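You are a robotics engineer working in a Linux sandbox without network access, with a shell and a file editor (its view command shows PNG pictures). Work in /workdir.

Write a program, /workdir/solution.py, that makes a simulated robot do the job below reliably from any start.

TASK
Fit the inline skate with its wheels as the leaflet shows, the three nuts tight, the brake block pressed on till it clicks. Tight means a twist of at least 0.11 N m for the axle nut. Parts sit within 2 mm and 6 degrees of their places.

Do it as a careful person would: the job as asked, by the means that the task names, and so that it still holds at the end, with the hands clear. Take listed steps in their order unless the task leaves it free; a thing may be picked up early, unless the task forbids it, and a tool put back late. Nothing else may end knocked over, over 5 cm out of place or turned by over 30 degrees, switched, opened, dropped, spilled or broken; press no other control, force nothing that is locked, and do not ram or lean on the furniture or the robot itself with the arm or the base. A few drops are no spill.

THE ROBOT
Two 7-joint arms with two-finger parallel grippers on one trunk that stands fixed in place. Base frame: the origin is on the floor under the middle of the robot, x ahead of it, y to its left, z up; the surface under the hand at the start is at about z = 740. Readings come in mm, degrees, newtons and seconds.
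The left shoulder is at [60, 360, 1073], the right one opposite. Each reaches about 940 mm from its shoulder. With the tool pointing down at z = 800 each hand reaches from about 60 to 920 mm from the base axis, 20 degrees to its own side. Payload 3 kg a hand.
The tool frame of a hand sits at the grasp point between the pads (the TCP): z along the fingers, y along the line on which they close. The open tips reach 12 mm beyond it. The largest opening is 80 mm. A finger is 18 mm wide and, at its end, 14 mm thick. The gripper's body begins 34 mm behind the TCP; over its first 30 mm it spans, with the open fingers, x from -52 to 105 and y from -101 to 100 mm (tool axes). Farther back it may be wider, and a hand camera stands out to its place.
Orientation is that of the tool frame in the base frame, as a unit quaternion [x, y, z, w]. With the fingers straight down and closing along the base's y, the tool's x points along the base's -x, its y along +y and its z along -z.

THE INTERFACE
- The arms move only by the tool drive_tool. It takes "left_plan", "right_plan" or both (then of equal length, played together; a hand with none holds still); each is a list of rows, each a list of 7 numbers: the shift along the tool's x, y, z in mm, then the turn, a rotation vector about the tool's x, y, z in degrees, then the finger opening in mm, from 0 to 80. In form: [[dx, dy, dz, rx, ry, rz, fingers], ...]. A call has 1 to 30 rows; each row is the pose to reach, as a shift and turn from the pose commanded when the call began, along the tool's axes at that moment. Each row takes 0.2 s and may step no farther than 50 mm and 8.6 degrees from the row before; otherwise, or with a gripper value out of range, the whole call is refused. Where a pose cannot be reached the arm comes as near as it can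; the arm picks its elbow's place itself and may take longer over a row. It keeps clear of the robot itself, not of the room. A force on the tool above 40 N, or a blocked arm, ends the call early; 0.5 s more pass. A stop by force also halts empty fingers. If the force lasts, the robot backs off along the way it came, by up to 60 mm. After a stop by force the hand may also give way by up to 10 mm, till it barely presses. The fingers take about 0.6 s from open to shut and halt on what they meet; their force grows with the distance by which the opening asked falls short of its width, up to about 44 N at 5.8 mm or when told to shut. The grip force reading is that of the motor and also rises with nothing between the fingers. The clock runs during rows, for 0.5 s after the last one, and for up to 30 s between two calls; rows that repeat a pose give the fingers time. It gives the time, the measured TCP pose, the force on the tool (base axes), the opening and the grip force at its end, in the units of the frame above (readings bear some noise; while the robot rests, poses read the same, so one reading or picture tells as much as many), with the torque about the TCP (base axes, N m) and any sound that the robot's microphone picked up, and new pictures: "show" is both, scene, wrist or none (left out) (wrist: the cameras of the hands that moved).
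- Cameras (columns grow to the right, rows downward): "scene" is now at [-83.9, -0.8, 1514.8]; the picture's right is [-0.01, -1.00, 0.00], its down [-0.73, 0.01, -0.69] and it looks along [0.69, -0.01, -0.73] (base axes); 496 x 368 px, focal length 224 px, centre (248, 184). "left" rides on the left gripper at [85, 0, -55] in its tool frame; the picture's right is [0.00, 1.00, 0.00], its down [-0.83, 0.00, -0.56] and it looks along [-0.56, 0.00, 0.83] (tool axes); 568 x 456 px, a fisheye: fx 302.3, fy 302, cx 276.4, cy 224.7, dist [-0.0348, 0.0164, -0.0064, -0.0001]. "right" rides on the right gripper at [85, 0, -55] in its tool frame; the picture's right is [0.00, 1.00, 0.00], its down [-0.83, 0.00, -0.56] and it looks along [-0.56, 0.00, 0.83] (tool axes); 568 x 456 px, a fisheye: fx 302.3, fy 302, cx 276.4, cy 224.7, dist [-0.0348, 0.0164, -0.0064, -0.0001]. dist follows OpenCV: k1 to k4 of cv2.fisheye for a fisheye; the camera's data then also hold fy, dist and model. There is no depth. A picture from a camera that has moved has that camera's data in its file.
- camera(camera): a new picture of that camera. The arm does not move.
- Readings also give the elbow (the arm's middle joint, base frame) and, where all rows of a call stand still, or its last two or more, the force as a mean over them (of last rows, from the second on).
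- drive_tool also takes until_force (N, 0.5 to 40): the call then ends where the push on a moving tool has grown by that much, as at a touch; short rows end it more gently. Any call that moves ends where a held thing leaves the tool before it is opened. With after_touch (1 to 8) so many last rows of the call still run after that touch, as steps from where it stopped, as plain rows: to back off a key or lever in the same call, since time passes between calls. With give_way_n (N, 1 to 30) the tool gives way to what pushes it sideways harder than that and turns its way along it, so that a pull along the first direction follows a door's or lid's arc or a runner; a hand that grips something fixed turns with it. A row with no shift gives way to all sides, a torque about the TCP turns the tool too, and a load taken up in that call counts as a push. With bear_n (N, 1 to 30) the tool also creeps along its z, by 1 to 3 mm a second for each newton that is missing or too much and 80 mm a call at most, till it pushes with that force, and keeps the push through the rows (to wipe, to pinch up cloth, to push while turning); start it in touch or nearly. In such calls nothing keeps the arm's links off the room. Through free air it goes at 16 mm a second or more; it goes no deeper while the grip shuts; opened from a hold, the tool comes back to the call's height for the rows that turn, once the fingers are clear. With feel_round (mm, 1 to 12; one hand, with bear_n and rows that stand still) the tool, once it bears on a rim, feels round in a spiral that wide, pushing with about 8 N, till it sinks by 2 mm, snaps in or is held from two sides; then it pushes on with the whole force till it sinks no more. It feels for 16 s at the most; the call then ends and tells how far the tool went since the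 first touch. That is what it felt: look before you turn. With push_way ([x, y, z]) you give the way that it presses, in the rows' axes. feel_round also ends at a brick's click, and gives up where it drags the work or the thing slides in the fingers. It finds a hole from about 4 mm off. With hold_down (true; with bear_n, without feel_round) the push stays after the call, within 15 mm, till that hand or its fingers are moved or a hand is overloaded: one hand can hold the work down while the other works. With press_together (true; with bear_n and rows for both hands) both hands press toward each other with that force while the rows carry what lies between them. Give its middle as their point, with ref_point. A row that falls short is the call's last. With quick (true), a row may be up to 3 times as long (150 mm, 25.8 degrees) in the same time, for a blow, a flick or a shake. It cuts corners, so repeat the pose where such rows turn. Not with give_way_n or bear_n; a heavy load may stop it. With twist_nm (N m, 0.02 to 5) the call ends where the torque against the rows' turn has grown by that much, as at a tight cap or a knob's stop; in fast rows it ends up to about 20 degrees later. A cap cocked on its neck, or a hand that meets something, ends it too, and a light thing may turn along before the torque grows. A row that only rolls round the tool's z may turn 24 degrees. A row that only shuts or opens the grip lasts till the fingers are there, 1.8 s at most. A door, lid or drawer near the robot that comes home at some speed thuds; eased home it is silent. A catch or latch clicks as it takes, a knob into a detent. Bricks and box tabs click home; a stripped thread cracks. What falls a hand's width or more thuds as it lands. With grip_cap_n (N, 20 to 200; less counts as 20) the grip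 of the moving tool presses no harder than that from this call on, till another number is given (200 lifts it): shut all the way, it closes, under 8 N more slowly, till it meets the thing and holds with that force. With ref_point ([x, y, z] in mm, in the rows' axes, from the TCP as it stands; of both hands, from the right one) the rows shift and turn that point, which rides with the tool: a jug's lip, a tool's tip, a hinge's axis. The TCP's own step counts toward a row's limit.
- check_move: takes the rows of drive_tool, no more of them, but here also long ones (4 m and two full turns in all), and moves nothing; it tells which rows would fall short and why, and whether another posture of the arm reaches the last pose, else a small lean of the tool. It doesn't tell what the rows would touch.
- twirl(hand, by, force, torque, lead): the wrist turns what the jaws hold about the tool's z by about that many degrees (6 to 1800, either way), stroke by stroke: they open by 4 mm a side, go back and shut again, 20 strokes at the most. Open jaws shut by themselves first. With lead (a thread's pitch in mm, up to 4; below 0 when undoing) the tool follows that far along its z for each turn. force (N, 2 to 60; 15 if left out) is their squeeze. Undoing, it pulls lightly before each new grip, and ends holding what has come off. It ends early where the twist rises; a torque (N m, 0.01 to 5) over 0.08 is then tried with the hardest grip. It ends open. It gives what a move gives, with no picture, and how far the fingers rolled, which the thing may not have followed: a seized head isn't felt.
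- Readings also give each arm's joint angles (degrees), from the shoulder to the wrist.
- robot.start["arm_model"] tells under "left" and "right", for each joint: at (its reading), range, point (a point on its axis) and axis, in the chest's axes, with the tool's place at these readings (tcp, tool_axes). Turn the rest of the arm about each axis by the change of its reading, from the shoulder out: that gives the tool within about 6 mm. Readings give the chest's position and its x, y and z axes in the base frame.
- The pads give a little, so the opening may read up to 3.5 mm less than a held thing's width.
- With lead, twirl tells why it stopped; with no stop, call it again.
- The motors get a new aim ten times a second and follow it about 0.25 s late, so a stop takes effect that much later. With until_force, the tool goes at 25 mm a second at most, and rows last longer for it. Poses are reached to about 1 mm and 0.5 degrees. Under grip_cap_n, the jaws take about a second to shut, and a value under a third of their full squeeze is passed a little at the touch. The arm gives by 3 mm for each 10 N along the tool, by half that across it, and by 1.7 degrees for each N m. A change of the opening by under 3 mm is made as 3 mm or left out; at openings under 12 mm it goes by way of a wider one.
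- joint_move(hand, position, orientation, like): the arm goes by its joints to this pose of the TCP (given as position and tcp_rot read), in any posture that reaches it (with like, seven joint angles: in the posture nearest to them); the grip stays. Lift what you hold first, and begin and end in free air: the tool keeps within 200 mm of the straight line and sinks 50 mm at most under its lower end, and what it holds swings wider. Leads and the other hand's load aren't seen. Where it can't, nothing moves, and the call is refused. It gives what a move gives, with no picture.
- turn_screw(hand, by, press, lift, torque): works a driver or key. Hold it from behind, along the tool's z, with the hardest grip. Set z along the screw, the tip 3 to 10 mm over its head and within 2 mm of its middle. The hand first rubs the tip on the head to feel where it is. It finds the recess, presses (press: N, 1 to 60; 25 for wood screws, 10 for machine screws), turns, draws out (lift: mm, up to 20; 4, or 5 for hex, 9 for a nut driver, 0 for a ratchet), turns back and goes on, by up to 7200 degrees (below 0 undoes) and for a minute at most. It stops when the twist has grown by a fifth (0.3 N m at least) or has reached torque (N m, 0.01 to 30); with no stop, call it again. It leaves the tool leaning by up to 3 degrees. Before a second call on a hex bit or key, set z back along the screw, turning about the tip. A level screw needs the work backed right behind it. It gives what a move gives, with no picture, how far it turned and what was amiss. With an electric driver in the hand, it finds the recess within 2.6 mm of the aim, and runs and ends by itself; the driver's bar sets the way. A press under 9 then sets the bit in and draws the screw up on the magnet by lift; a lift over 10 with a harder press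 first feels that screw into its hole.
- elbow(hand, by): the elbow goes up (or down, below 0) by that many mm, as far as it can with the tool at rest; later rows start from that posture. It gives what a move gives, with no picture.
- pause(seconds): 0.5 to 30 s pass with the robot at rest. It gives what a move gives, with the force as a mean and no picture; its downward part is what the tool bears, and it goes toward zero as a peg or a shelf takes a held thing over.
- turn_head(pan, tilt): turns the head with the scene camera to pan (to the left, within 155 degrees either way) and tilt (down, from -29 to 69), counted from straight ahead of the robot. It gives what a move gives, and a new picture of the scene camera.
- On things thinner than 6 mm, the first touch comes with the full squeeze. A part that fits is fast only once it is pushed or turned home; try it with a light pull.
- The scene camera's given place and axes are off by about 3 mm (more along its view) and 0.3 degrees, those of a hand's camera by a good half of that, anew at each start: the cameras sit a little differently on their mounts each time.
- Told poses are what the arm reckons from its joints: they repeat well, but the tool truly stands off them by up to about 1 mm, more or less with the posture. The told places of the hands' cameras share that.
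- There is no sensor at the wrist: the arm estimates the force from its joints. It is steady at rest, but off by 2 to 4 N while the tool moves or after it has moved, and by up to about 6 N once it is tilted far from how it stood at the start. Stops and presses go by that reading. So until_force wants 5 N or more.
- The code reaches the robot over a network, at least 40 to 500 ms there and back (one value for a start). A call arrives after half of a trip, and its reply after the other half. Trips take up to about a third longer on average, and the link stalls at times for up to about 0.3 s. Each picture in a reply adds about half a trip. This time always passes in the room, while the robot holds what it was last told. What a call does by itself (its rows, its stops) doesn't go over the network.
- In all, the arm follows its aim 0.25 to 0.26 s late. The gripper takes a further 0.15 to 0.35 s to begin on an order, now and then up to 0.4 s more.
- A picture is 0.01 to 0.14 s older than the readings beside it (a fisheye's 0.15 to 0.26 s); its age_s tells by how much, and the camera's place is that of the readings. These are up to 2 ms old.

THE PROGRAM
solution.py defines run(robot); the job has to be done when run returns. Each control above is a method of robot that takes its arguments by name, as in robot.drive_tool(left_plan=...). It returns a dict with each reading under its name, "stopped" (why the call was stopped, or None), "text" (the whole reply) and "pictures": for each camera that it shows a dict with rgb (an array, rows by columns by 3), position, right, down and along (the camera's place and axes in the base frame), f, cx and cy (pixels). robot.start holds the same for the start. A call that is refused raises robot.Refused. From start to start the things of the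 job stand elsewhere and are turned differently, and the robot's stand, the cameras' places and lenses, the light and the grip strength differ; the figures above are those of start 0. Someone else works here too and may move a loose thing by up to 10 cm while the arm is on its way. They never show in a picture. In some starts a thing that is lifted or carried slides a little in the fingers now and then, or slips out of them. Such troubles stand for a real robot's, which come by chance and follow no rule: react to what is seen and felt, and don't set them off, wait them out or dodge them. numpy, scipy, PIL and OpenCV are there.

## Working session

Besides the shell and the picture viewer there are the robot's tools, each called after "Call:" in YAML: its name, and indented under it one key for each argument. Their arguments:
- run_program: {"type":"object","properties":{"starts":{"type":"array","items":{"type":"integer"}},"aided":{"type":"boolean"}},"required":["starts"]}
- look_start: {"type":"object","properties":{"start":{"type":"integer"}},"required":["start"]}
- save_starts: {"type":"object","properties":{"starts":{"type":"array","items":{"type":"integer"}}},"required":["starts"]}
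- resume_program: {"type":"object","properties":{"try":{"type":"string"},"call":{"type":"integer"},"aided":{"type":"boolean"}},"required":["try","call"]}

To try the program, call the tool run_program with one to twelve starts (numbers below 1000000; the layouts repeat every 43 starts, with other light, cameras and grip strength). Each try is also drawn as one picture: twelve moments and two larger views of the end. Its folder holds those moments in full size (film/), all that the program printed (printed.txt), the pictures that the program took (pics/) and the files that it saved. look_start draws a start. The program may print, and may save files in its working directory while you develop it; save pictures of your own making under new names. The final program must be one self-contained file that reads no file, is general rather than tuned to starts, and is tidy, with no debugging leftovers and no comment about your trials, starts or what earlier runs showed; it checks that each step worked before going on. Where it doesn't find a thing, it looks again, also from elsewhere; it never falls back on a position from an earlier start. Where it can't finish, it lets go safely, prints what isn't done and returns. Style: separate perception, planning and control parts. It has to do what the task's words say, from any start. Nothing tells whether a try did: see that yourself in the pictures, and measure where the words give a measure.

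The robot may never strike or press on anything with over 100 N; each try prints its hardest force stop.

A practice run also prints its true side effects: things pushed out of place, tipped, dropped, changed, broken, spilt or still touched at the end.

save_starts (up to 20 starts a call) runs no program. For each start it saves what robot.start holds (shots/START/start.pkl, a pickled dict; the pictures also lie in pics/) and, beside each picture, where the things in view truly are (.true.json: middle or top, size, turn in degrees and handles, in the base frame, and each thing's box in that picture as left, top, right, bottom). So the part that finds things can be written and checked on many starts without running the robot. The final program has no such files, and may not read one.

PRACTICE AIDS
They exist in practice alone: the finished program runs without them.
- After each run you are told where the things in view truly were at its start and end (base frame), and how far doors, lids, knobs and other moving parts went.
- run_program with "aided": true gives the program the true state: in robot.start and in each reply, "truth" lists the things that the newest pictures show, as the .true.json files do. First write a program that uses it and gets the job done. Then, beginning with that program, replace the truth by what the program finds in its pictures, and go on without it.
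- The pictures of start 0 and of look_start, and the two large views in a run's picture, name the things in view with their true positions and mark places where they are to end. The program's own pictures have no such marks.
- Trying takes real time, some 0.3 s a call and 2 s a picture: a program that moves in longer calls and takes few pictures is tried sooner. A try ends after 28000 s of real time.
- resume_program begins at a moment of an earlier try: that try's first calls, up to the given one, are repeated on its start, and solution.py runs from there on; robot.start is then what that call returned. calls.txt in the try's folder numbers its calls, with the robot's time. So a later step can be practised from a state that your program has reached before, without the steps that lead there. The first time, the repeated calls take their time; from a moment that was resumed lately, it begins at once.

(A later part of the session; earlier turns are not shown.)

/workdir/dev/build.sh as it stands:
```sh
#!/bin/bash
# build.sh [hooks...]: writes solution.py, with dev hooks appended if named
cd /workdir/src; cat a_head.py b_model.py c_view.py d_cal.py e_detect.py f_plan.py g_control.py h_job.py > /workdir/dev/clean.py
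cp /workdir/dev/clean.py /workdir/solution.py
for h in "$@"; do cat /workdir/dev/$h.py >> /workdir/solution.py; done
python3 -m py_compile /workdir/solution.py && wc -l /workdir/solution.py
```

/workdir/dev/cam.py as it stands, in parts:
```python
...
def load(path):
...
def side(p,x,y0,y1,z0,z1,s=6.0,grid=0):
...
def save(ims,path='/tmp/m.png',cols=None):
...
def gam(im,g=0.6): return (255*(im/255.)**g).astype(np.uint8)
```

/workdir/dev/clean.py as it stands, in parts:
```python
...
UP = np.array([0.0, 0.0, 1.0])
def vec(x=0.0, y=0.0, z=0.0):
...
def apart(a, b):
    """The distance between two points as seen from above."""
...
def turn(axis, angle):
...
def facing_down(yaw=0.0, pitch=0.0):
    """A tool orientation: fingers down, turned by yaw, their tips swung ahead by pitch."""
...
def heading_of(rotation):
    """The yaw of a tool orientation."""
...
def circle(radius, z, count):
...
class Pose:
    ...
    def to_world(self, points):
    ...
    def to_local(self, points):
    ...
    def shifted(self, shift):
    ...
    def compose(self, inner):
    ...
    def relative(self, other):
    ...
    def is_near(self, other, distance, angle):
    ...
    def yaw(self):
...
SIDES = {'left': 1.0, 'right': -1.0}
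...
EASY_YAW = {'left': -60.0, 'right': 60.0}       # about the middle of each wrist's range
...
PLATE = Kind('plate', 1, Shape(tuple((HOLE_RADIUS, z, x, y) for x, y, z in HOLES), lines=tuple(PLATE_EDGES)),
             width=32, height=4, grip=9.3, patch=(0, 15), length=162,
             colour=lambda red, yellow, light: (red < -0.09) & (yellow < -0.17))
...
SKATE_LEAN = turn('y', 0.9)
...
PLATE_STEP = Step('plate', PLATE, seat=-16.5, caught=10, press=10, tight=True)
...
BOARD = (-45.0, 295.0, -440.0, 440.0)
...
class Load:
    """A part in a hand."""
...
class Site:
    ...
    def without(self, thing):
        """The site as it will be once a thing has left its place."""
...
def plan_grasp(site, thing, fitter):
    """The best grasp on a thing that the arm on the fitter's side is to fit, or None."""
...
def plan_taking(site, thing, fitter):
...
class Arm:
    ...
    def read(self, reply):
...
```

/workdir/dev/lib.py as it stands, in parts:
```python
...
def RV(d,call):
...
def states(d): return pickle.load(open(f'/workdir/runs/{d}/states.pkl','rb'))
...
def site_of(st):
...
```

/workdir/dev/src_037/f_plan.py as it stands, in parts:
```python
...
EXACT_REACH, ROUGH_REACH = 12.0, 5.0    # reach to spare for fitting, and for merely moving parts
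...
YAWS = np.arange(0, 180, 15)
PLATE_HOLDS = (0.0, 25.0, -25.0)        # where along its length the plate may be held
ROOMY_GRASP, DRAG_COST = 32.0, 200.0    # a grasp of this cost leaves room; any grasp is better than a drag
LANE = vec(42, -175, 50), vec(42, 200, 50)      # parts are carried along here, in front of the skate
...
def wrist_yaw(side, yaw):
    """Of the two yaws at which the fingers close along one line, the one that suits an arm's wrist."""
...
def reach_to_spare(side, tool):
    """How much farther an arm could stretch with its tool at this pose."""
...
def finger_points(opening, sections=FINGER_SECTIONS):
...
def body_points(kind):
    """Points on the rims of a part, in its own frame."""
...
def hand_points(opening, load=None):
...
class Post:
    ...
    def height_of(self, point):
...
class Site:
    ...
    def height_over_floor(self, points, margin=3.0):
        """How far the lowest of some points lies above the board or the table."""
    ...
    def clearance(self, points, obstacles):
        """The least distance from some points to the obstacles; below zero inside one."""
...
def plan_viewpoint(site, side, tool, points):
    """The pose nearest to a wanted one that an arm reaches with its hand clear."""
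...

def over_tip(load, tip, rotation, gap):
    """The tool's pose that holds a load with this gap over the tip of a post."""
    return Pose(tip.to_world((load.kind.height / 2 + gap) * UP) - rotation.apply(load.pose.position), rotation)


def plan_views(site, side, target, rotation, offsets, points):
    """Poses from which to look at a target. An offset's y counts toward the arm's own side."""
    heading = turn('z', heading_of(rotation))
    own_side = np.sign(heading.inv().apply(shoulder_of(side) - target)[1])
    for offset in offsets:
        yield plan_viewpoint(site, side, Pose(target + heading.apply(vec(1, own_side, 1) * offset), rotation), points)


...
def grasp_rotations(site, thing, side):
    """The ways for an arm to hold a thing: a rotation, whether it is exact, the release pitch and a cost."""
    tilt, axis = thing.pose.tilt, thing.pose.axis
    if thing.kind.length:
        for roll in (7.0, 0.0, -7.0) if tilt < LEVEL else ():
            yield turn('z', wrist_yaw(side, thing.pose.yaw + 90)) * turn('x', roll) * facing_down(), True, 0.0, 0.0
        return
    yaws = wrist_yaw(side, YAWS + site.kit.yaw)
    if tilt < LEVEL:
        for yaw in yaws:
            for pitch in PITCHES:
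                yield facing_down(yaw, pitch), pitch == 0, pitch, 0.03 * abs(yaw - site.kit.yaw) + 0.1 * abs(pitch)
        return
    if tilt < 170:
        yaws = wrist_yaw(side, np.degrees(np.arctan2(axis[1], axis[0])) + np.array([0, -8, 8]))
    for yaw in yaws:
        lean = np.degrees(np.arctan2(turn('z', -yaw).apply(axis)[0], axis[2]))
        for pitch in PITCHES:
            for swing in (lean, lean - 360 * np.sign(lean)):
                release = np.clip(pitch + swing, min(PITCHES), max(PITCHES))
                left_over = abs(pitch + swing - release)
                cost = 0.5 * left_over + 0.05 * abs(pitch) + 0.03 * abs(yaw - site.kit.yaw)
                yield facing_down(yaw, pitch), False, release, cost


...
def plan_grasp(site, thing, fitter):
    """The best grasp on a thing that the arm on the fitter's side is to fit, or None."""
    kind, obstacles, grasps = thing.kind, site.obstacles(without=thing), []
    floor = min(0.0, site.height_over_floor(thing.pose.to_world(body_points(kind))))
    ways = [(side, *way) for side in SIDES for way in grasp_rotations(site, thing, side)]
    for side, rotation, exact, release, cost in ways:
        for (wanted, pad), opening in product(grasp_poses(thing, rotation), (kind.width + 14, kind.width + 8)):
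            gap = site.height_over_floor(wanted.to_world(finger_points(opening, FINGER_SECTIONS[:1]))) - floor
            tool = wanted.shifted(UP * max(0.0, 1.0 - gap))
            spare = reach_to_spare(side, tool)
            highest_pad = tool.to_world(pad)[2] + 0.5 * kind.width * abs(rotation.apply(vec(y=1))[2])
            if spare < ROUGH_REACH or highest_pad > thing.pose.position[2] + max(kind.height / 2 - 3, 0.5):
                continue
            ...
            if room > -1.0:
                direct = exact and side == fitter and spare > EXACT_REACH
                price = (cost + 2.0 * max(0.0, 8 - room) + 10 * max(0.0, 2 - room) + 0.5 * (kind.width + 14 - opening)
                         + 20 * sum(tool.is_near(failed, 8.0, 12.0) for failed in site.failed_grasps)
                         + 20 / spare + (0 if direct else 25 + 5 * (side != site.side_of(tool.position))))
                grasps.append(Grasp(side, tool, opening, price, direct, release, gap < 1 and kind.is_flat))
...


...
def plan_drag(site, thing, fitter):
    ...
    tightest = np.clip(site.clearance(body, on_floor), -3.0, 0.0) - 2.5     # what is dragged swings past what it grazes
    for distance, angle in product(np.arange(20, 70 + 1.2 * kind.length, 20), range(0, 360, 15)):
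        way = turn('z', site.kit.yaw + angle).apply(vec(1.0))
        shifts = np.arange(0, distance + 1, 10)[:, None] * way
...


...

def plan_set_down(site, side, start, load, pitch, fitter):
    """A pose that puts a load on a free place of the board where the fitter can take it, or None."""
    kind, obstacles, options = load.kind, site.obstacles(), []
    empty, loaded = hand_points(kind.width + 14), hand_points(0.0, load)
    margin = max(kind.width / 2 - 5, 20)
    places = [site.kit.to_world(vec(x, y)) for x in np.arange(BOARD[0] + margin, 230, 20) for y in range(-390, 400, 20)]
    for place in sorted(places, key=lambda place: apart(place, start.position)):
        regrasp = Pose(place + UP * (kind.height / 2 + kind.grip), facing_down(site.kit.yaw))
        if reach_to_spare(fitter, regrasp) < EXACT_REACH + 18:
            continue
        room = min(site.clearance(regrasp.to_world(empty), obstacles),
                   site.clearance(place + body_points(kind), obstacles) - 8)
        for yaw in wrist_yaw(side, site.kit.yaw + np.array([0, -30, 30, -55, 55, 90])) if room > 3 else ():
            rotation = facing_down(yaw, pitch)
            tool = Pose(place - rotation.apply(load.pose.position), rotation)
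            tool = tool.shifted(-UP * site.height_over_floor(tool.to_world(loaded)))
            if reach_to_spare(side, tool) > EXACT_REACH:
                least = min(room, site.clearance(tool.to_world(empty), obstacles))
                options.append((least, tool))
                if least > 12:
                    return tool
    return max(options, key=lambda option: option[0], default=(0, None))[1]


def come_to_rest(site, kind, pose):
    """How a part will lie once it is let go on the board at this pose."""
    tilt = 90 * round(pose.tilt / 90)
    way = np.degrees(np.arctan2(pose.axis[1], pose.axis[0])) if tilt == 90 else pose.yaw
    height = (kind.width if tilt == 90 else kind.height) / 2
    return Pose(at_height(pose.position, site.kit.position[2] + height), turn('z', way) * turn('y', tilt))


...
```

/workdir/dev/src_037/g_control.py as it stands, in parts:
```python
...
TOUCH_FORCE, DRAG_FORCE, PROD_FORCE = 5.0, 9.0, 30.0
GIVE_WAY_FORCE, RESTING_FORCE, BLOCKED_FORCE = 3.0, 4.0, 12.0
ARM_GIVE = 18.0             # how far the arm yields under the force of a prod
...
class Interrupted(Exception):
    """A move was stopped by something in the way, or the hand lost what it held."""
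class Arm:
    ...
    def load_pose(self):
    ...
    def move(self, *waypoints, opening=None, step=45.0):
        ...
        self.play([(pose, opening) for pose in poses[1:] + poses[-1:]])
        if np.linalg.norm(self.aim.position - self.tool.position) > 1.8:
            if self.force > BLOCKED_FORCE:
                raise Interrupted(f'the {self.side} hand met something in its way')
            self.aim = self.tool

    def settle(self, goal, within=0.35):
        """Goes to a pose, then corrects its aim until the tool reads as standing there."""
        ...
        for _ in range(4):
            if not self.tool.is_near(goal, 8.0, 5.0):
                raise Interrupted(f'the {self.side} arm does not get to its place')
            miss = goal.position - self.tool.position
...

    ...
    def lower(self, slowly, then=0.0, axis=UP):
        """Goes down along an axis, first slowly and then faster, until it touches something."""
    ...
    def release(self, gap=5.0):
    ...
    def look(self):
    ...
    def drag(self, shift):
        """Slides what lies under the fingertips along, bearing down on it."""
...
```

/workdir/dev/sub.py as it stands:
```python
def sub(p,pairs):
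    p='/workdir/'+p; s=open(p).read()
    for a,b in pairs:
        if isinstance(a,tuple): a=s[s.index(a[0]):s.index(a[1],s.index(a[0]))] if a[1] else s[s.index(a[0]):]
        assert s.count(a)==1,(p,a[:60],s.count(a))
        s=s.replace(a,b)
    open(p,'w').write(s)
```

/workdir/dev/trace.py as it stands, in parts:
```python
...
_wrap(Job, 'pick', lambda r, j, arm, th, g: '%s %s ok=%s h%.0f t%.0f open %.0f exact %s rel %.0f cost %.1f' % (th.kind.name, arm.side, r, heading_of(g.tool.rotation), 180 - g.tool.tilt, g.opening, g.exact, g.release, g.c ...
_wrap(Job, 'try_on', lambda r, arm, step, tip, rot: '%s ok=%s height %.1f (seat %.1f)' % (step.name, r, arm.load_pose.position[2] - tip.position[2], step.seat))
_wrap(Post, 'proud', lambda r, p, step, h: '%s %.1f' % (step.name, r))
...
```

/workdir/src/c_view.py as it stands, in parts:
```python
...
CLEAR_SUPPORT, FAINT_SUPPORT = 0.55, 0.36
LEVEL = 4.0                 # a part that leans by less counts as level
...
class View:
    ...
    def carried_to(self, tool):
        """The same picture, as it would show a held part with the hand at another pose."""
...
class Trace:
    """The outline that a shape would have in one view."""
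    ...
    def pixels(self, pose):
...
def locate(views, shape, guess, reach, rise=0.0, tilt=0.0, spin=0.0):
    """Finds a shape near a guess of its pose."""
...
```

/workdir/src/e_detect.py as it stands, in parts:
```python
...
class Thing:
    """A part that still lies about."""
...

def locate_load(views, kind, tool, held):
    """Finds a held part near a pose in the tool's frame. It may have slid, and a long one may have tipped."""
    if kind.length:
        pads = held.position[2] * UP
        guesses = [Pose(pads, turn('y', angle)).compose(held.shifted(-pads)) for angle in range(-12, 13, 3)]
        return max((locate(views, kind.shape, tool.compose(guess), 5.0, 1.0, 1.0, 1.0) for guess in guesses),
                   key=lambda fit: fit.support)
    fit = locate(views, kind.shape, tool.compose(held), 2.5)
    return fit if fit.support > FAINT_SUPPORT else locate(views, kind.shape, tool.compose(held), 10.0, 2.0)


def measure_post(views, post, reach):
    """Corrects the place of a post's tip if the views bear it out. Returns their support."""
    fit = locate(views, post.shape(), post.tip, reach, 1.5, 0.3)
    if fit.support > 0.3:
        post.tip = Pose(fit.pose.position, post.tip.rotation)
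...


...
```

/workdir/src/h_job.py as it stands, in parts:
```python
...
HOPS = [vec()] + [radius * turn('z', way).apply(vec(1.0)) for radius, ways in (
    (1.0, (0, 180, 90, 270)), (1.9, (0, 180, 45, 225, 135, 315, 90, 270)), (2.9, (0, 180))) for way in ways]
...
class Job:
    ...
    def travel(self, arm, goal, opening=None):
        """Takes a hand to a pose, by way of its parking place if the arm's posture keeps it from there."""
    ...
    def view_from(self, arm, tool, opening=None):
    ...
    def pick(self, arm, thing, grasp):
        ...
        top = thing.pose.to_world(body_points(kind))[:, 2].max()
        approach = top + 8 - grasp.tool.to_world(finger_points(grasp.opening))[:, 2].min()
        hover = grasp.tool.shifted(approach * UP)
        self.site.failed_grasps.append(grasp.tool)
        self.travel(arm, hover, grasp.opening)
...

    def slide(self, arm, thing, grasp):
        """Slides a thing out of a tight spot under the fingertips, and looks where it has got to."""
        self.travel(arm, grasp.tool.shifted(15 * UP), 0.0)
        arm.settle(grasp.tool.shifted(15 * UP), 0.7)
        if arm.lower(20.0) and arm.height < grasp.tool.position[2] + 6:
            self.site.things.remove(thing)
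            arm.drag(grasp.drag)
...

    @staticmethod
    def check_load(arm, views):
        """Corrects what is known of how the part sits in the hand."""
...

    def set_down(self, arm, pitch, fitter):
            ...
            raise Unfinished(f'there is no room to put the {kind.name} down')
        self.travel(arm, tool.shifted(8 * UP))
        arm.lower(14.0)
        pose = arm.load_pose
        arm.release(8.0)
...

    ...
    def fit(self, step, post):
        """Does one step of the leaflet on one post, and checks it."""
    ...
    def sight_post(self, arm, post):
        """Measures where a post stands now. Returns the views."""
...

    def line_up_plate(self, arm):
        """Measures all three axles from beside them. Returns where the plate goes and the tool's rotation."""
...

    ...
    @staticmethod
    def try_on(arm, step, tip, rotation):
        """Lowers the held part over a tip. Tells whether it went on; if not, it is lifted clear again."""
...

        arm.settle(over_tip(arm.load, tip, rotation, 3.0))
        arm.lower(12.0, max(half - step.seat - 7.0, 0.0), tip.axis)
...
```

```bash
cd /workdir; cat > /tmp/t4.py <<'E'
exec(open('/workdir/dev/lib.py').read())
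d='037_start229'
ims=[]
for cs in ([487],[491,493,495],[504,506,508]):
    vs=[RV(d,c) for c in cs]; tool=vs[-1].tool; vs=[v.carried_to(tool) for v in vs]
    held=Pose(vec(24.8,-0.27,10.16),tool.rotation.inv()*turn('z',0.3)); res=[]
    for a in range(-12,13,3):
      for b in (-8,0,8):
        g=tool.compose(Pose(held.position,turn('y',a)*turn('x',b)*held.rotation))
        f=locate(vs,PLATE.shape,g,5,5,2,1); res.append((f.support,a,b,f))
    res.sort(key=lambda r:-r[0])
    for s,a,b,f in res[:3]:
        r=tool.relative(f.pose); print(cs,a,b,'%.2f'%s,r.position,(r.rotation*held.rotation.inv()).as_rotvec(degrees=True))
    f=res[0][3]
    im=cv2.resize(cam.gam(vs[-1].picture['rgb'],0.7),None,fx=1.5,fy=1.5)
    t=Trace(vs[-1],PLATE.shape,f.pose)
    for q in t.pixels(f.pose).reshape(-1,2): cv2.circle(im,tuple((q*1.5).round().astype(int).tolist()),1,(0,255,0),-1)
    ims.append(im[:,220:620])
cam.save(ims,cols=3)
E
python3 /tmp/t4.py
```

```text
[487] 0 0 0.86 [24.76 -0.27 10.19] [-0.07 -0.2   0.01]
[487] 0 8 0.62 [24.58 -0.04 10.02] [ 6.92 -0.2   0.07]
[487] 0 -8 0.61 [24.58 -0.42  9.89] [-6.66  0.1  -0.07]
[491, 493, 495] 0 0 0.55 [24.43 -0.3   9.89] [-0.52 -0.16 -0.  ]
[491, 493, 495] 0 -8 0.47 [24.21 -0.39 10.15] [-4.83 -0.2   0.11]
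[491, 493, 495] 3 0 0.43 [24.11 -0.81  7.74] [-0.29  1.25 -0.32]
[504, 506, 508] -3 8 0.51 [21.54 -0.05 12.97] [ 4.38 -2.56  1.34]
[504, 506, 508] -9 0 0.47 [22.55  0.34 11.38] [-0.28 -7.85  0.44]
[504, 506, 508] 0 8 0.46 [27.26 -0.54  7.08] [ 4.81 -0.14  0.41]
```

View /tmp/m.png

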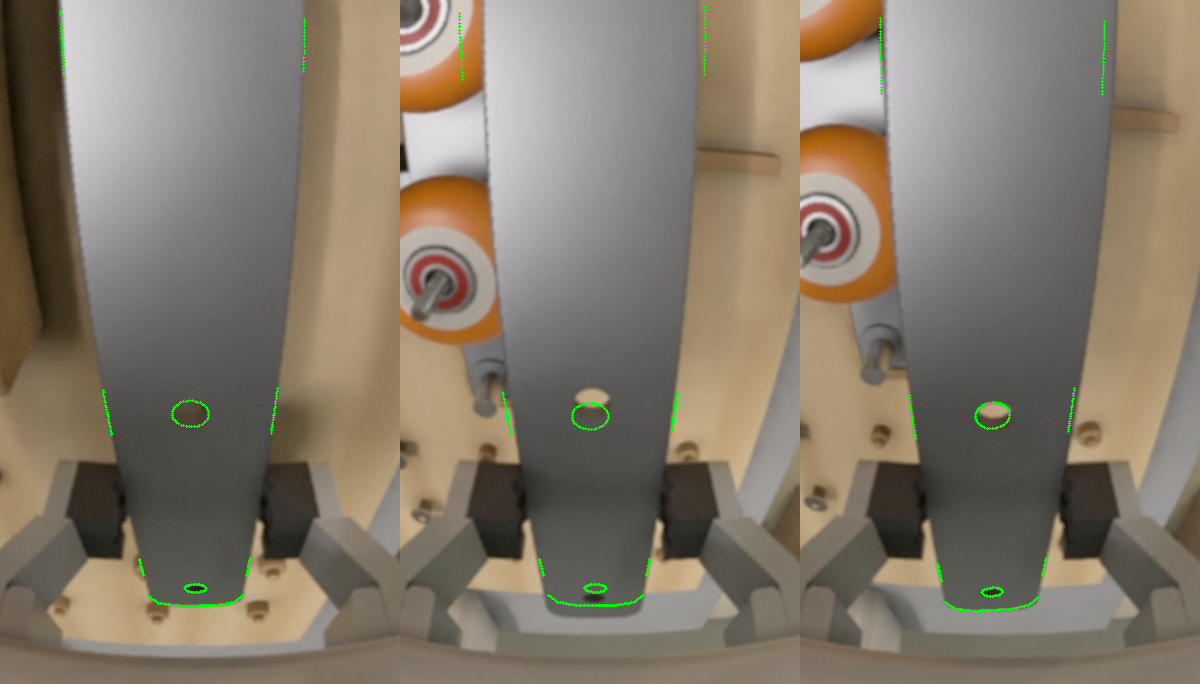

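```bash
cd /workdir; cat > /tmp/t4.py <<'E'
exec(open('/workdir/dev/lib.py').read())
d='037_start229'
for cs in ([487],[491],[493],[495],[504],[506],[508]):
    vs=[RV(d,c) for c in cs]; tool=vs[-1].tool
    held=Pose(vec(24.8,-0.27,10.16),tool.rotation.inv()*turn('z',0.3))
    f=locate_load(vs,PLATE,tool,held); r=tool.relative(f.pose); print(cs,'%.2f'%f.support,r.position,(r.rotation*held.rotation.inv()).as_rotvec(degrees=True))
E
python3 /tmp/t4.py; cat /tmp/t2.py
```

```text
[487] 0.86 [24.76 -0.27 10.18] [-0.03 -0.19  0.01]
[491] 0.82 [24.8  -0.22 10.24] [ 0.03 -0.22  0.1 ]
[493] 0.81 [24.42 -0.28  9.87] [-0.08 -0.14  0.  ]
[495] 0.68 [27.4  -0.   13.04] [-0.03 -5.93  0.54]
[504] 0.47 [23.77 -1.94 12.43] [ 0.22 -2.67 -0.  ]
[506] 0.45 [23.6  -1.78 12.49] [ 0.18 -2.73  0.08]
[508] 0.44 [23.37 -2.11 12.53] [ 0.17 -2.74 -0.12]
exec(open('/workdir/dev/lib.py').read())
d='035_start22'; site0=site_of(states(d)[-1]); site0.things=[t for t in site0.things if t.kind is not PLATE]
for k,x,y,z,yaw,ax,lean in [(PLATE,54,-31,2,-5,'y',0),(PLATE,54,0,2,5,'y',0),(PLATE,45,20,2,0,'y',0),(PLATE,60,-10,2,0,'y',0),(PLATE,33,0,8,0,'y',22),(PLATE,28,-20,8,3,'y',22),(PLATE,-33,0,8,0,'y',-22),(PLATE,0,-100,8,0,'x',7),(PLATE,15,0,12,15,'x',0),(PLATE,10,70,12,0,'x',0),(PLATE,20,0,12,0,'x',0),(WASHER,69,-10,1,0,'x',0),(WASHER,32,45,1,0,'x',0),(NUT,68,-10,8,0,'x',0),(BEARING,67,70,3.5,0,'x',0),(BLOCK,61,70,12.5,0,'x',0),(NUT,400,500,8,0,'x',0)]:
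    site=copy(site0); thing=Thing(k,site.kit.compose(Pose(vec(x,y,z),turn('z',yaw)*turn(ax,lean)))); site.things=site0.things+[thing]
    t=time.time(); g=plan_taking(site,thing,'right')
    print(k.name,x,y,yaw,lean,'%.1fs'%(time.time()-t), g and (g.side,site.kit.to_local(g.tool.position).round(),round(heading_of(g.tool.rotation)),round(180-g.tool.tilt),None if g.drag is None else g.drag.round(),round(g.cost)))
```

```bash
cd /workdir; cat > /tmp/e2.py <<'E'
exec(open('/workdir/dev/sub.py').read())
sub('src/e_detect.py',[
(("def locate_load(","def measure_post("),'''def locate_load(views, kind, tool, held):
    """Finds a held part near a pose in the tool's frame. It may have slid, and a long one may have tipped."""
    slack, leans, enough = (1.0, range(-12, 13, 3), 0.65) if kind.length else (0.0, (0,), FAINT_SUPPORT)
    pads = held.position[2] * UP
    guesses = [tool.compose(Pose(pads, turn('y', lean))).compose(held.shifted(-pads)) for lean in leans]
    fits = []
    for reach, rise in ((2.5, slack), (10.0, 2.0 + 2 * slack)):
        fits += [locate(views, kind.shape, guess, reach, rise, slack, slack) for guess in guesses]
        best = max(fits, key=lambda fit: fit.support)
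        if best.support > enough:
            break
    return best


''')])
E
python3 /tmp/e2.py; dev/build.sh; time python3 /tmp/t4.py; grep -h -B1 'check_load views [13] load .* w 3[01]\.' runs/03[0-7]*/log.txt | grep -o 'sup 0\.[0-9]*' | sort | uniq -c | awk '{printf "%s:%s ",$3,$1}'
```

```text
1798 /workdir/solution.py
[487] 0.86 [24.76 -0.27 10.18] [-0.03 -0.19  0.01]
[491] 0.82 [24.8  -0.22 10.24] [ 0.03 -0.22  0.1 ]
[493] 0.81 [24.42 -0.28  9.87] [-0.08 -0.14  0.  ]
[495] 0.68 [27.4  -0.   13.04] [-0.03 -5.93  0.54]
[504] 0.53 [22.54  0.35 11.31] [-0.02 -8.95  0.15]
[506] 0.46 [20.92 -1.84 13.69] [ 0.13 -2.89  0.17]
[508] 0.46 [17.46 -1.28  5.35] [0.2  2.98 0.58]
0.41:1 0.44:2 0.45:3 0.47:3 0.52:1 0.53:1 0.56:1 0.59:2 0.66:1 0.69:1 0.70:1 0.71:1 0.72:3 0.73:2 0.74:1 0.75:3 0.76:2 0.77:6 0.78:3 0.79:7 0.80:11 0.81:14 0.82:12 0.83:6 0.84:7 0.85:3 0.86:3 0.87:1 
real	0m25.428s
user	0m24.718s
sys	0m0.151s
```

```bash
cd /workdir; cat > /tmp/e3.py <<'E'
exec(open('/workdir/dev/sub.py').read())
sub('src/f_plan.py',[
("PLATE_HOLDS = (0.0, 25.0, -25.0)        # where along its length the plate may be held\n",
 "PLATE_HOLDS = (0, 25, -25, 48, -48)     # where along its length the plate may be held\nHASTY_ROOM = 5.0                        # a hand that passes anything more closely feels its way\n"),
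(("def over_tip(load, tip, rotation, gap):","def plan_views("),'''def plan_hover(site, tool, points, least, thing=None):
    """The pose, at least so far above another, down to which a hand can come without feeling its way."""
    obstacles, heights = site.obstacles(without=thing), least + np.arange(0.0, 90.0, 4.0)
    tight = [height for height in heights if site.clearance(tool.to_world(points) + height * UP, obstacles) < HASTY_ROOM]
    return tool.shifted(UP * max([least] + [height + 4 for height in tight]))


def squared_up(side, load, yaw):
    """The tool's rotation that holds a load level and, if it is long, turned to a yaw."""
    if not load.kind.length:
        return facing_down(yaw)
    return min((turn('z', yaw + half_turn) * load.pose.rotation.inv() for half_turn in (0, 180)),
               key=lambda rotation: abs(heading_of(rotation) - EASY_YAW[side]))


def over_tip(side, load, tip, gap):
    """The tool's pose that holds a load with this gap over the tip of a post."""
    rotation = squared_up(side, load, tip.yaw)
    return Pose(tip.to_world((load.kind.height / 2 + gap) * UP) - rotation.apply(load.pose.position), rotation)


'''),
("        for roll in (7.0, 0.0, -7.0) if tilt < LEVEL else ():\n","        for roll in (-7.0 * SIDES[side], 0.0) if tilt < LEVEL else ():      # a roll lifts the hand over the boot\n"),
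("""                price = (cost + 2.0 * max(0.0, 8 - room) + 10 * max(0.0, 2 - room) + 0.5 * (kind.width + 14 - opening)
""","""                price = (cost + 2.0 * max(0.0, 8 - room) + 10 * max(0.0, 2 - room) + 0.5 * (kind.width + 14 - opening)
                         + 0.5 * max(0.0, apart(tool.position, thing.pose.position) - 30)
"""),
("""    for distance, angle in product(np.arange(20, 70 + 1.2 * kind.length, 20), range(0, 360, 15)):
""","""    angles = list(range(0, 360, 15)) + [along + off for along in (90, 270) for off in (-3, 3, -6, 6) if kind.length]
    for distance, angle in product(np.arange(20, 70 + 1.2 * kind.length, 20), angles):
"""),
(("def plan_set_down(","def come_to_rest("),'''def plan_set_down(site, side, start, load, pitch, fitter):
    """A pose that puts a load on a free place of the board where the fitter can take it, or None."""
    kind, obstacles, options = load.kind, site.obstacles(), []
    empty, loaded = hand_points(kind.width + 14), hand_points(0.0, load)
    if kind.length:
        rotations = [squared_up(side, load, site.kit.yaw)]
        again = facing_down(wrist_yaw(fitter, site.kit.yaw + 90))
    else:
        rotations = [facing_down(yaw, pitch) for yaw in wrist_yaw(side, site.kit.yaw + np.array([0, -30, 30, -55, 55, 90]))]
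        again = facing_down(site.kit.yaw)
    margin = max(kind.width / 2 - 5, 20)
    places = [site.kit.compose(Pose(vec(x, y, kind.height / 2))) for x in np.arange(BOARD[0] + margin, 230, 20)
              for y in np.arange(-390 + kind.length / 2, 400 - kind.length / 2, 20)]
    for place in sorted(places, key=lambda place: apart(place.position, start.position)):
        regrasp = Pose(place.position + UP * kind.grip, again)
        if reach_to_spare(fitter, regrasp) < EXACT_REACH + 18:
            continue
        room = min(site.clearance(regrasp.to_world(empty), obstacles),
                   site.clearance(place.to_world(body_points(kind)), obstacles) - (0 if kind.length else 8))
        for rotation in rotations if room > 3 else ():
            tool = Pose(place.position - rotation.apply(load.pose.position), rotation)
            tool = tool.shifted(-UP * site.height_over_floor(tool.to_world(loaded)))
            if reach_to_spare(side, tool) > EXACT_REACH:
                least = min(room, site.clearance(tool.to_world(empty), obstacles))
                options.append((least, tool))
                if least > 12:
                    return tool
    return max(options, key=lambda option: option[0], default=(0, None))[1]


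'''),
])
sub('src/g_control.py',[
("GIVE_WAY_FORCE, RESTING_FORCE, BLOCKED_FORCE = 3.0, 4.0, 12.0","GIVE_WAY_FORCE, RESTING_FORCE, BLOCKED_FORCE = 3.0, 4.0, 8.5"),
("""        if np.linalg.norm(self.aim.position - self.tool.position) > 1.8:
            if self.force > BLOCKED_FORCE:
                raise Interrupted(f'the {self.side} hand met something in its way')
            self.aim = self.tool
""","""        if self.falls_short():
            self.aim = self.tool

    def falls_short(self):
        \"\"\"Whether the tool stands off its aim, although nothing holds it back.\"\"\"
        is_off = np.linalg.norm(self.aim.position - self.tool.position) > 1.8
        if is_off and self.force > BLOCKED_FORCE:
            raise Interrupted(f'the {self.side} hand met something in its way')
        return is_off
"""),
("""            if not self.tool.is_near(goal, 8.0, 5.0):
""","""            if not self.tool.is_near(goal, 8.0, 5.0) or self.force > BLOCKED_FORCE:
"""),
])
E
sed -i 's/^("""        if np.linalg.norm(self.aim.position - self.tool.position) > 1.8:$/XXXX/' /tmp/e3.py; python3 - <<'E'
s=open('/tmp/e3.py').read()
i=s.index('XXXX'); j=s.index('("""            if not self.tool.is_near')
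open('/tmp/e3.py','w').write(s[:i]+s[j:])
E
cat >> /tmp/e3.py <<'E'
sub('src/h_job.py',[
("""        approach = top + 8 - grasp.tool.to_world(finger_points(grasp.opening))[:, 2].min()
        hover = grasp.tool.shifted(approach * UP)
""","""        over_top = top + 8 - grasp.tool.to_world(finger_points(grasp.opening))[:, 2].min()
        hover = plan_hover(self.site, grasp.tool, hand_points(grasp.opening), over_top, thing)
        approach = hover.position[2] - grasp.tool.position[2]
"""),
("""        self.travel(arm, grasp.tool.shifted(15 * UP), 0.0)
        arm.settle(grasp.tool.shifted(15 * UP), 0.7)
        if arm.lower(20.0) and arm.height < grasp.tool.position[2] + 6:
""","""        hover = plan_hover(self.site, grasp.tool, hand_points(0.0), 15.0, thing)
        self.travel(arm, hover, 0.0)
        arm.settle(hover, 0.7)
        if arm.lower(arm.height - grasp.tool.position[2] + 5) and arm.height < grasp.tool.position[2] + 6:
"""),
("""        self.travel(arm, tool.shifted(8 * UP))
        arm.lower(14.0)
""","""        self.travel(arm, plan_hover(self.site, tool, hand_points(0.0, arm.load), 8.0))
        arm.lower(arm.height - tool.position[2] + 6)
"""),
(("    def line_up_plate(self, arm):","    @staticmethod\n    def try_on"),'''    def sight_axles(self, arm):
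        """Measures all three axles from beside them, with the plate in the hand. Returns the pose of their row."""
        site, points = self.site, hand_points(0.0, arm.load)
        middle, toe, heel = site.axles
        rotation = squared_up(arm.side, arm.load, site.kit.yaw)
        views = [self.view_from(arm, plan_viewpoint(site, arm.side, Pose(
            middle.tip.position + site.kit.rotation.apply(vec(-45, -SIDES[arm.side] * y, 45)), rotation), points))
            for y in (-5, 50, 105)]
        for axle in site.axles:
            near = sorted(views, key=lambda view: apart(view.camera.position, axle.tip.position))
            if measure_post(near[:2], axle, 4.0) < 0.3 and measure_post(views, axle, 25.0) < 0.3:
                raise Interrupted(f'the {axle.name} is not to be seen')
        row = heel.tip.position - toe.tip.position
        return Pose(np.mean([axle.tip.position for axle in site.axles], axis=0),
                    turn('z', np.degrees(np.arctan2(-row[0], row[1]))) * SKATE_LEAN)

    def thread(self, arm, step, post):
        """Puts the held part over a post and lets go. Returns its height there, or None if it is still held."""
        arm.clicked = False
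        for hops in (HOPS[:1], HOPS):
            if hops is HOPS and step is not PLATE_STEP:
                self.check_load(arm, self.sight_post(arm, post))
            tip = self.sight_axles(arm) if step is PLATE_STEP else post.tip
            self.travel(arm, over_tip(arm.side, arm.load, tip, 15.0 + 0.07 * step.kind.length))
            if step is PLATE_STEP or abs(arm.width - arm.load.width) > 0.35:
                self.check_load(arm, [arm.look()])
            for hop in hops:
                if self.try_on(arm, step, tip.shifted(hop)):
                    height = post.height_of(arm.load_pose.position)
                    arm.release()
                    return height
        return None

'''),
("    def try_on(arm, step, tip, rotation):","    def try_on(arm, step, tip):"),
("        arm.settle(over_tip(arm.load, tip, rotation, 3.0))","        arm.settle(over_tip(arm.side, arm.load, tip, 3.0))"),
])
sub('dev/trace.py',[("lambda r, arm, step, tip, rot:","lambda r, arm, step, tip:")])
E
python3 /tmp/e3.py; dev/build.sh; sed -n '/def move/,/def raise_elbow/p' src/g_control.py
```

```text
1818 /workdir/solution.py
    def move(self, *waypoints, opening=None, step=45.0):
        """Goes through some poses and comes to rest at the last."""
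        poses = [self.aim]
        for waypoint in waypoints:
            if not np.allclose(waypoint.position, poses[-1].position) or waypoint.rotation is not poses[-1].rotation:
                poses += between(poses[-1], waypoint, step, 8.0)
        opening = self.opening if opening is None else opening
        self.play([(pose, opening) for pose in poses[1:] + poses[-1:]])
        if np.linalg.norm(self.aim.position - self.tool.position) > 1.8:
            if self.force > BLOCKED_FORCE:
                raise Interrupted(f'the {self.side} hand met something in its way')
            self.aim = self.tool

    def settle(self, goal, within=0.35):
        """Goes to a pose, then corrects its aim until the tool reads as standing there."""
        self.move(goal)
        for _ in range(4):
            if not self.tool.is_near(goal, 8.0, 5.0) or self.force > BLOCKED_FORCE:
                raise Interrupted(f'the {self.side} arm does not get to its place')
            miss = goal.position - self.tool.position
            twist = (goal.rotation * self.tool.rotation.inv()).as_rotvec(degrees=True)
            if np.hypot(*miss[:2]) < within and abs(miss[2]) < 1.0 and np.all(np.abs(twist) < within * vec(2, 2, 1.2)):
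                return
            aim = nudged(self.aim, 0.8 * np.concatenate([miss, twist]))
            aside = nudged(aim, np.array([2.0, 2.0, 0.0, 0.0, 0.0, 1.2]))     # small steps are swallowed
            self.play([(pose, self.opening) for pose in (aside, aim, aim)])

    def raise_elbow(self):
```

```bash
cd /workdir; cat > /tmp/e4.py <<'E'
exec(open('/workdir/dev/sub.py').read())
sub('src/g_control.py',[
("""            if not self.tool.is_near(goal, 8.0, 5.0) or self.force > BLOCKED_FORCE:
""","""            if not self.tool.is_near(goal, 1.0 if self.force > BLOCKED_FORCE else 8.0, 5.0):
""")])
E
python3 /tmp/e4.py; dev/build.sh; cat > /tmp/t2.py <<'E'
exec(open('/workdir/dev/lib.py').read())
for d,fitter in (('037_start113','right'),('035_start22','right'),('037_start215','left')):
  site0=site_of([s for s in states(d) if s['to_do'][0][0]=='plate'][0]); site0.things=[t for t in site0.things if t.kind is not PLATE]; print(d,site0.kit.position)
  for k,x,y,z,yaw,ax,lean in [(PLATE,0,0,12,0,'y',0),(PLATE,46,-7,2,0,'y',0),(PLATE,54,-31,2,-5,'y',0),(PLATE,54,0,2,5,'y',0),(PLATE,60,-10,2,0,'y',0),(PLATE,33,0,8,0,'y',22),(PLATE,-33,0,8,0,'y',-22),(PLATE,0,-100,8,0,'x',7),(PLATE,15,0,12,15,'x',0),(PLATE,10,70,12,0,'x',0),(PLATE,20,0,12,0,'x',0),(PLATE,39,140,2,5,'x',0)]:
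    site=copy(site0); thing=Thing(k,site.kit.compose(Pose(vec(x,y,z),turn('z',yaw)*turn(ax,lean)))); site.things=site0.things+[thing]
    t=time.time(); g=plan_taking(site,thing,fitter); sd=''
    if g and g.drag is None:
        hv=plan_hover(site,g.tool,hand_points(g.opening),12.,thing); sd='hover %.0f'%(hv.position[2]-g.tool.position[2])
        if not g.exact:
            load=Load(k,g.tool.relative(thing.pose),31.); p=plan_set_down(site.without(thing),g.side,g.tool,load,0,fitter)
            if p:
                rest=Thing(k,come_to_rest(site,k,p.compose(load.pose))); g2=plan_grasp(site.without(thing),rest,fitter)
                sd+=' down %s yaw %.0f then %s'%(site.kit.to_local(rest.pose.position).round(),rest.pose.yaw,g2 and (g2.side,g2.exact,round(g2.cost)))
    print(' ',x,y,yaw,lean,'%.0fs'%(time.time()-t), g and '%s %s h%d t%d %s c%d'%(g.side[0],site.kit.to_local(g.tool.position).round(),round(heading_of(g.tool.rotation)),round(180-g.tool.tilt),None if g.drag is None else g.drag.round(),round(g.cost)),sd)
E
python3 /tmp/t2.py
```

```text
1818 /workdir/solution.py
037_start113 [494.97  10.17 752.39]
  0 0 0 0 1s l [ 0. 17. 28.] h45 t32 [-39.  10.   0.] c240 
  46 -7 0 0 6s l [50. 58. 18.] h0 t18 [ -6. 120.   0.] c320 
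  54 -31 -5 0 4s r [ 49. -95.  18.] h0 t32 [-21. -77.   0.] c280 
  54 0 5 0 7s r [ 50. -64.  18.] h0 t32 [  -6. -120.    0.] c320 
  60 -10 0 0 9s l [51. 54. 18.] h0 t32 [-17. 159.   0.] c360 
  33 0 0 22 4s l [37. 65. 24.] h0 t18 [  6. 120.   0.] c320 
  -33 0 0 -22 0s l [-33.  63.  22.] h-45 t0 [-5. 19.  0.] c220 
  0 -100 0 7 0s r [  0. -83.  24.] h0 t0 [-39.  10.   0.] c240 
  15 0 15 0 1s r [ 27. -44.  26.] h0 t0 [-50. -87.   0.] c300 
  10 70 0 0 0s r [ 10. 118.  21.] h90 t0 None c36 hover 16
  20 0 0 0 3s l [11. 17. 28.] h45 t32 [-58.  16.   0.] c260 
  39 140 5 0 0s r [ 35. 188.  13.] h95 t0 None c9 hover 12
035_start22 [495.06 -90.06 752.9 ]
  0 0 0 0 1s l [ 0. 17. 28.] h45 t32 [-39.  10.   0.] c240 
  46 -7 0 0 6s r [ 50. -72.  18.] h0 t18 [  -0. -120.    0.] c320 
  54 -31 -5 0 4s r [ 52. -95.  18.] h0 t18 [-21. -77.   0.] c280 
  54 0 5 0 6s r [ 50. -64.  18.] h0 t32 [  -6. -120.    0.] c320 
  60 -10 0 0 8s r [ 51. -75.  18.] h0 t32 [  -0. -120.    0.] c320 
  33 0 0 22 4s l [37. 65. 24.] h0 t18 [  6. 120.   0.] c320 
  -33 0 0 -22 0s l [-33.  63.  22.] h-45 t0 [-5. 19.  0.] c220 
  0 -100 0 7 0s r [ -0. -83.  24.] h0 t0 [-39.  10.   0.] c240 
  15 0 15 0 1s r [ 27. -44.  26.] h0 t0 [-50. -87.   0.] c300 
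  10 70 0 0 0s r [ 10. 118.  21.] h90 t0 None c35 hover 12
  20 0 0 0 3s l [11. 17. 28.] h45 t32 [-58.  16.   0.] c260 
  39 140 5 0 0s r [ 35. 188.  13.] h95 t0 None c9 hover 12
037_start215 [495.18  10.31 752.1 ]
  0 0 0 0 1s l [ 0. 17. 28.] h45 t32 [-39.  10.   0.] c240 
  46 -7 0 0 6s l [50. 58. 18.] h0 t18 [ -0. 120.   0.] c320 
  54 -31 -5 0 4s r [ 49. -95.  18.] h0 t32 [-21. -77.   0.] c280 
  54 0 5 0 7s l [49. 64. 18.] h0 t32 [ -0. 120.   0.] c320 
  60 -10 0 0 10s r [ 51. -75.  18.] h0 t32 [  -7. -140.    0.] c340 
  33 0 0 22 4s l [37. 65. 24.] h0 t18 [  6. 120.   0.] c320 
  -33 0 0 -22 0s l [-33.  63.  22.] h-45 t0 [-5. 19.  0.] c220 
  0 -100 0 7 0s r [ -0. -83.  24.] h0 t0 [-39.  10.   0.] c240 
  15 0 15 0 1s l [ 0. 54. 26.] h0 t0 [26. 97.  0.] c300 
  10 70 0 0 0s l [ 10. 118.  21.] h-90 t0 None c35 hover 16
  20 0 0 0 3s l [11. 17. 28.] h45 t32 [-58.  15.   0.] c260 
  39 140 5 0 0s l [ 37. 165.  13.] h-85 t0 None c0 hover 12
```

```bash
cd /workdir; sed -i 's/for roll in (-7.0 \* SIDES\[side\], 0.0)/for roll in (7.0 * SIDES[side], 0.0)/' src/f_plan.py; dev/build.sh; python3 /tmp/t2.py | head -27; cat > /tmp/t5.py <<'E'
exec(open('/workdir/dev/lib.py').read())
for side in SIDES:
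    r=turn('z',wrist_yaw(side,90))*turn('x',7*SIDES[side])*facing_down(); p=Pose(vec(),r).to_world([vec(0,100,-34),vec(0,-100,-34)]); print(side,p.round().tolist())
E
python3 /tmp/t5.py
```

```text
1818 /workdir/solution.py
037_start113 [494.97  10.17 752.39]
  0 0 0 0 0s r [-1. 25. 21.] h90 t7 None c8 hover 12
  46 -7 0 0 6s l [50. 58. 18.] h0 t18 [ -6. 120.   0.] c320 
  54 -31 -5 0 4s r [ 49. -95.  18.] h0 t32 [-21. -77.   0.] c280 
  54 0 5 0 7s r [ 50. -64.  18.] h0 t32 [  -6. -120.    0.] c320 
  60 -10 0 0 9s l [51. 54. 18.] h0 t32 [-17. 159.   0.] c360 
  33 0 0 22 5s l [37. 65. 24.] h0 t18 [  6. 120.   0.] c320 
  -33 0 0 -22 0s l [-33.  63.  22.] h-45 t0 [-5. 19.  0.] c220 
  0 -100 0 7 0s r [  0. -83.  24.] h0 t0 [-39.  10.   0.] c240 
  15 0 15 0 0s r [14. -0. 21.] h105 t7 None c36 hover 12
  10 70 0 0 0s r [  9. 118.  21.] h90 t7 None c17 hover 12
  20 0 0 0 0s r [19. 25. 21.] h90 t7 None c23 hover 12
  39 140 5 0 0s r [ 35. 188.  13.] h95 t0 None c9 hover 12
035_start22 [495.06 -90.06 752.9 ]
  0 0 0 0 0s r [-1. 25. 21.] h90 t7 None c9 hover 12
  46 -7 0 0 6s r [ 50. -72.  18.] h0 t18 [  -0. -120.    0.] c320 
  54 -31 -5 0 4s r [ 52. -95.  18.] h0 t18 [-21. -77.   0.] c280 
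  54 0 5 0 6s r [ 50. -64.  18.] h0 t32 [  -6. -120.    0.] c320 
  60 -10 0 0 9s r [ 51. -75.  18.] h0 t32 [  -0. -120.    0.] c320 
  33 0 0 22 4s l [37. 65. 24.] h0 t18 [  6. 120.   0.] c320 
  -33 0 0 -22 0s l [-33.  63.  22.] h-45 t0 [-5. 19.  0.] c220 
  0 -100 0 7 0s r [ -0. -83.  24.] h0 t0 [-39.  10.   0.] c240 
  15 0 15 0 0s r [14. -0. 21.] h105 t7 None c35 hover 12
  10 70 0 0 0s r [  9. 118.  21.] h90 t7 None c17 hover 12
  20 0 0 0 0s r [19. 25. 21.] h90 t7 None c18 hover 12
  39 140 5 0 0s r [ 35. 188.  13.] h95 t0 None c9 hover 12
037_start215 [495.18  10.31 752.1 ]
left [[95.0, 0.0, 46.0], [-103.0, -0.0, 22.0]]
right [[-103.0, 0.0, 22.0], [95.0, -0.0, 46.0]]
```

```bash
cd /workdir; echo 'STOP_AT = lambda step, post: step is WASHER_STEP and post.name == "toe axle"' > dev/stop3.py; dev/build.sh trace drop stop3
```

```text
1956 /workdir/solution.py
```

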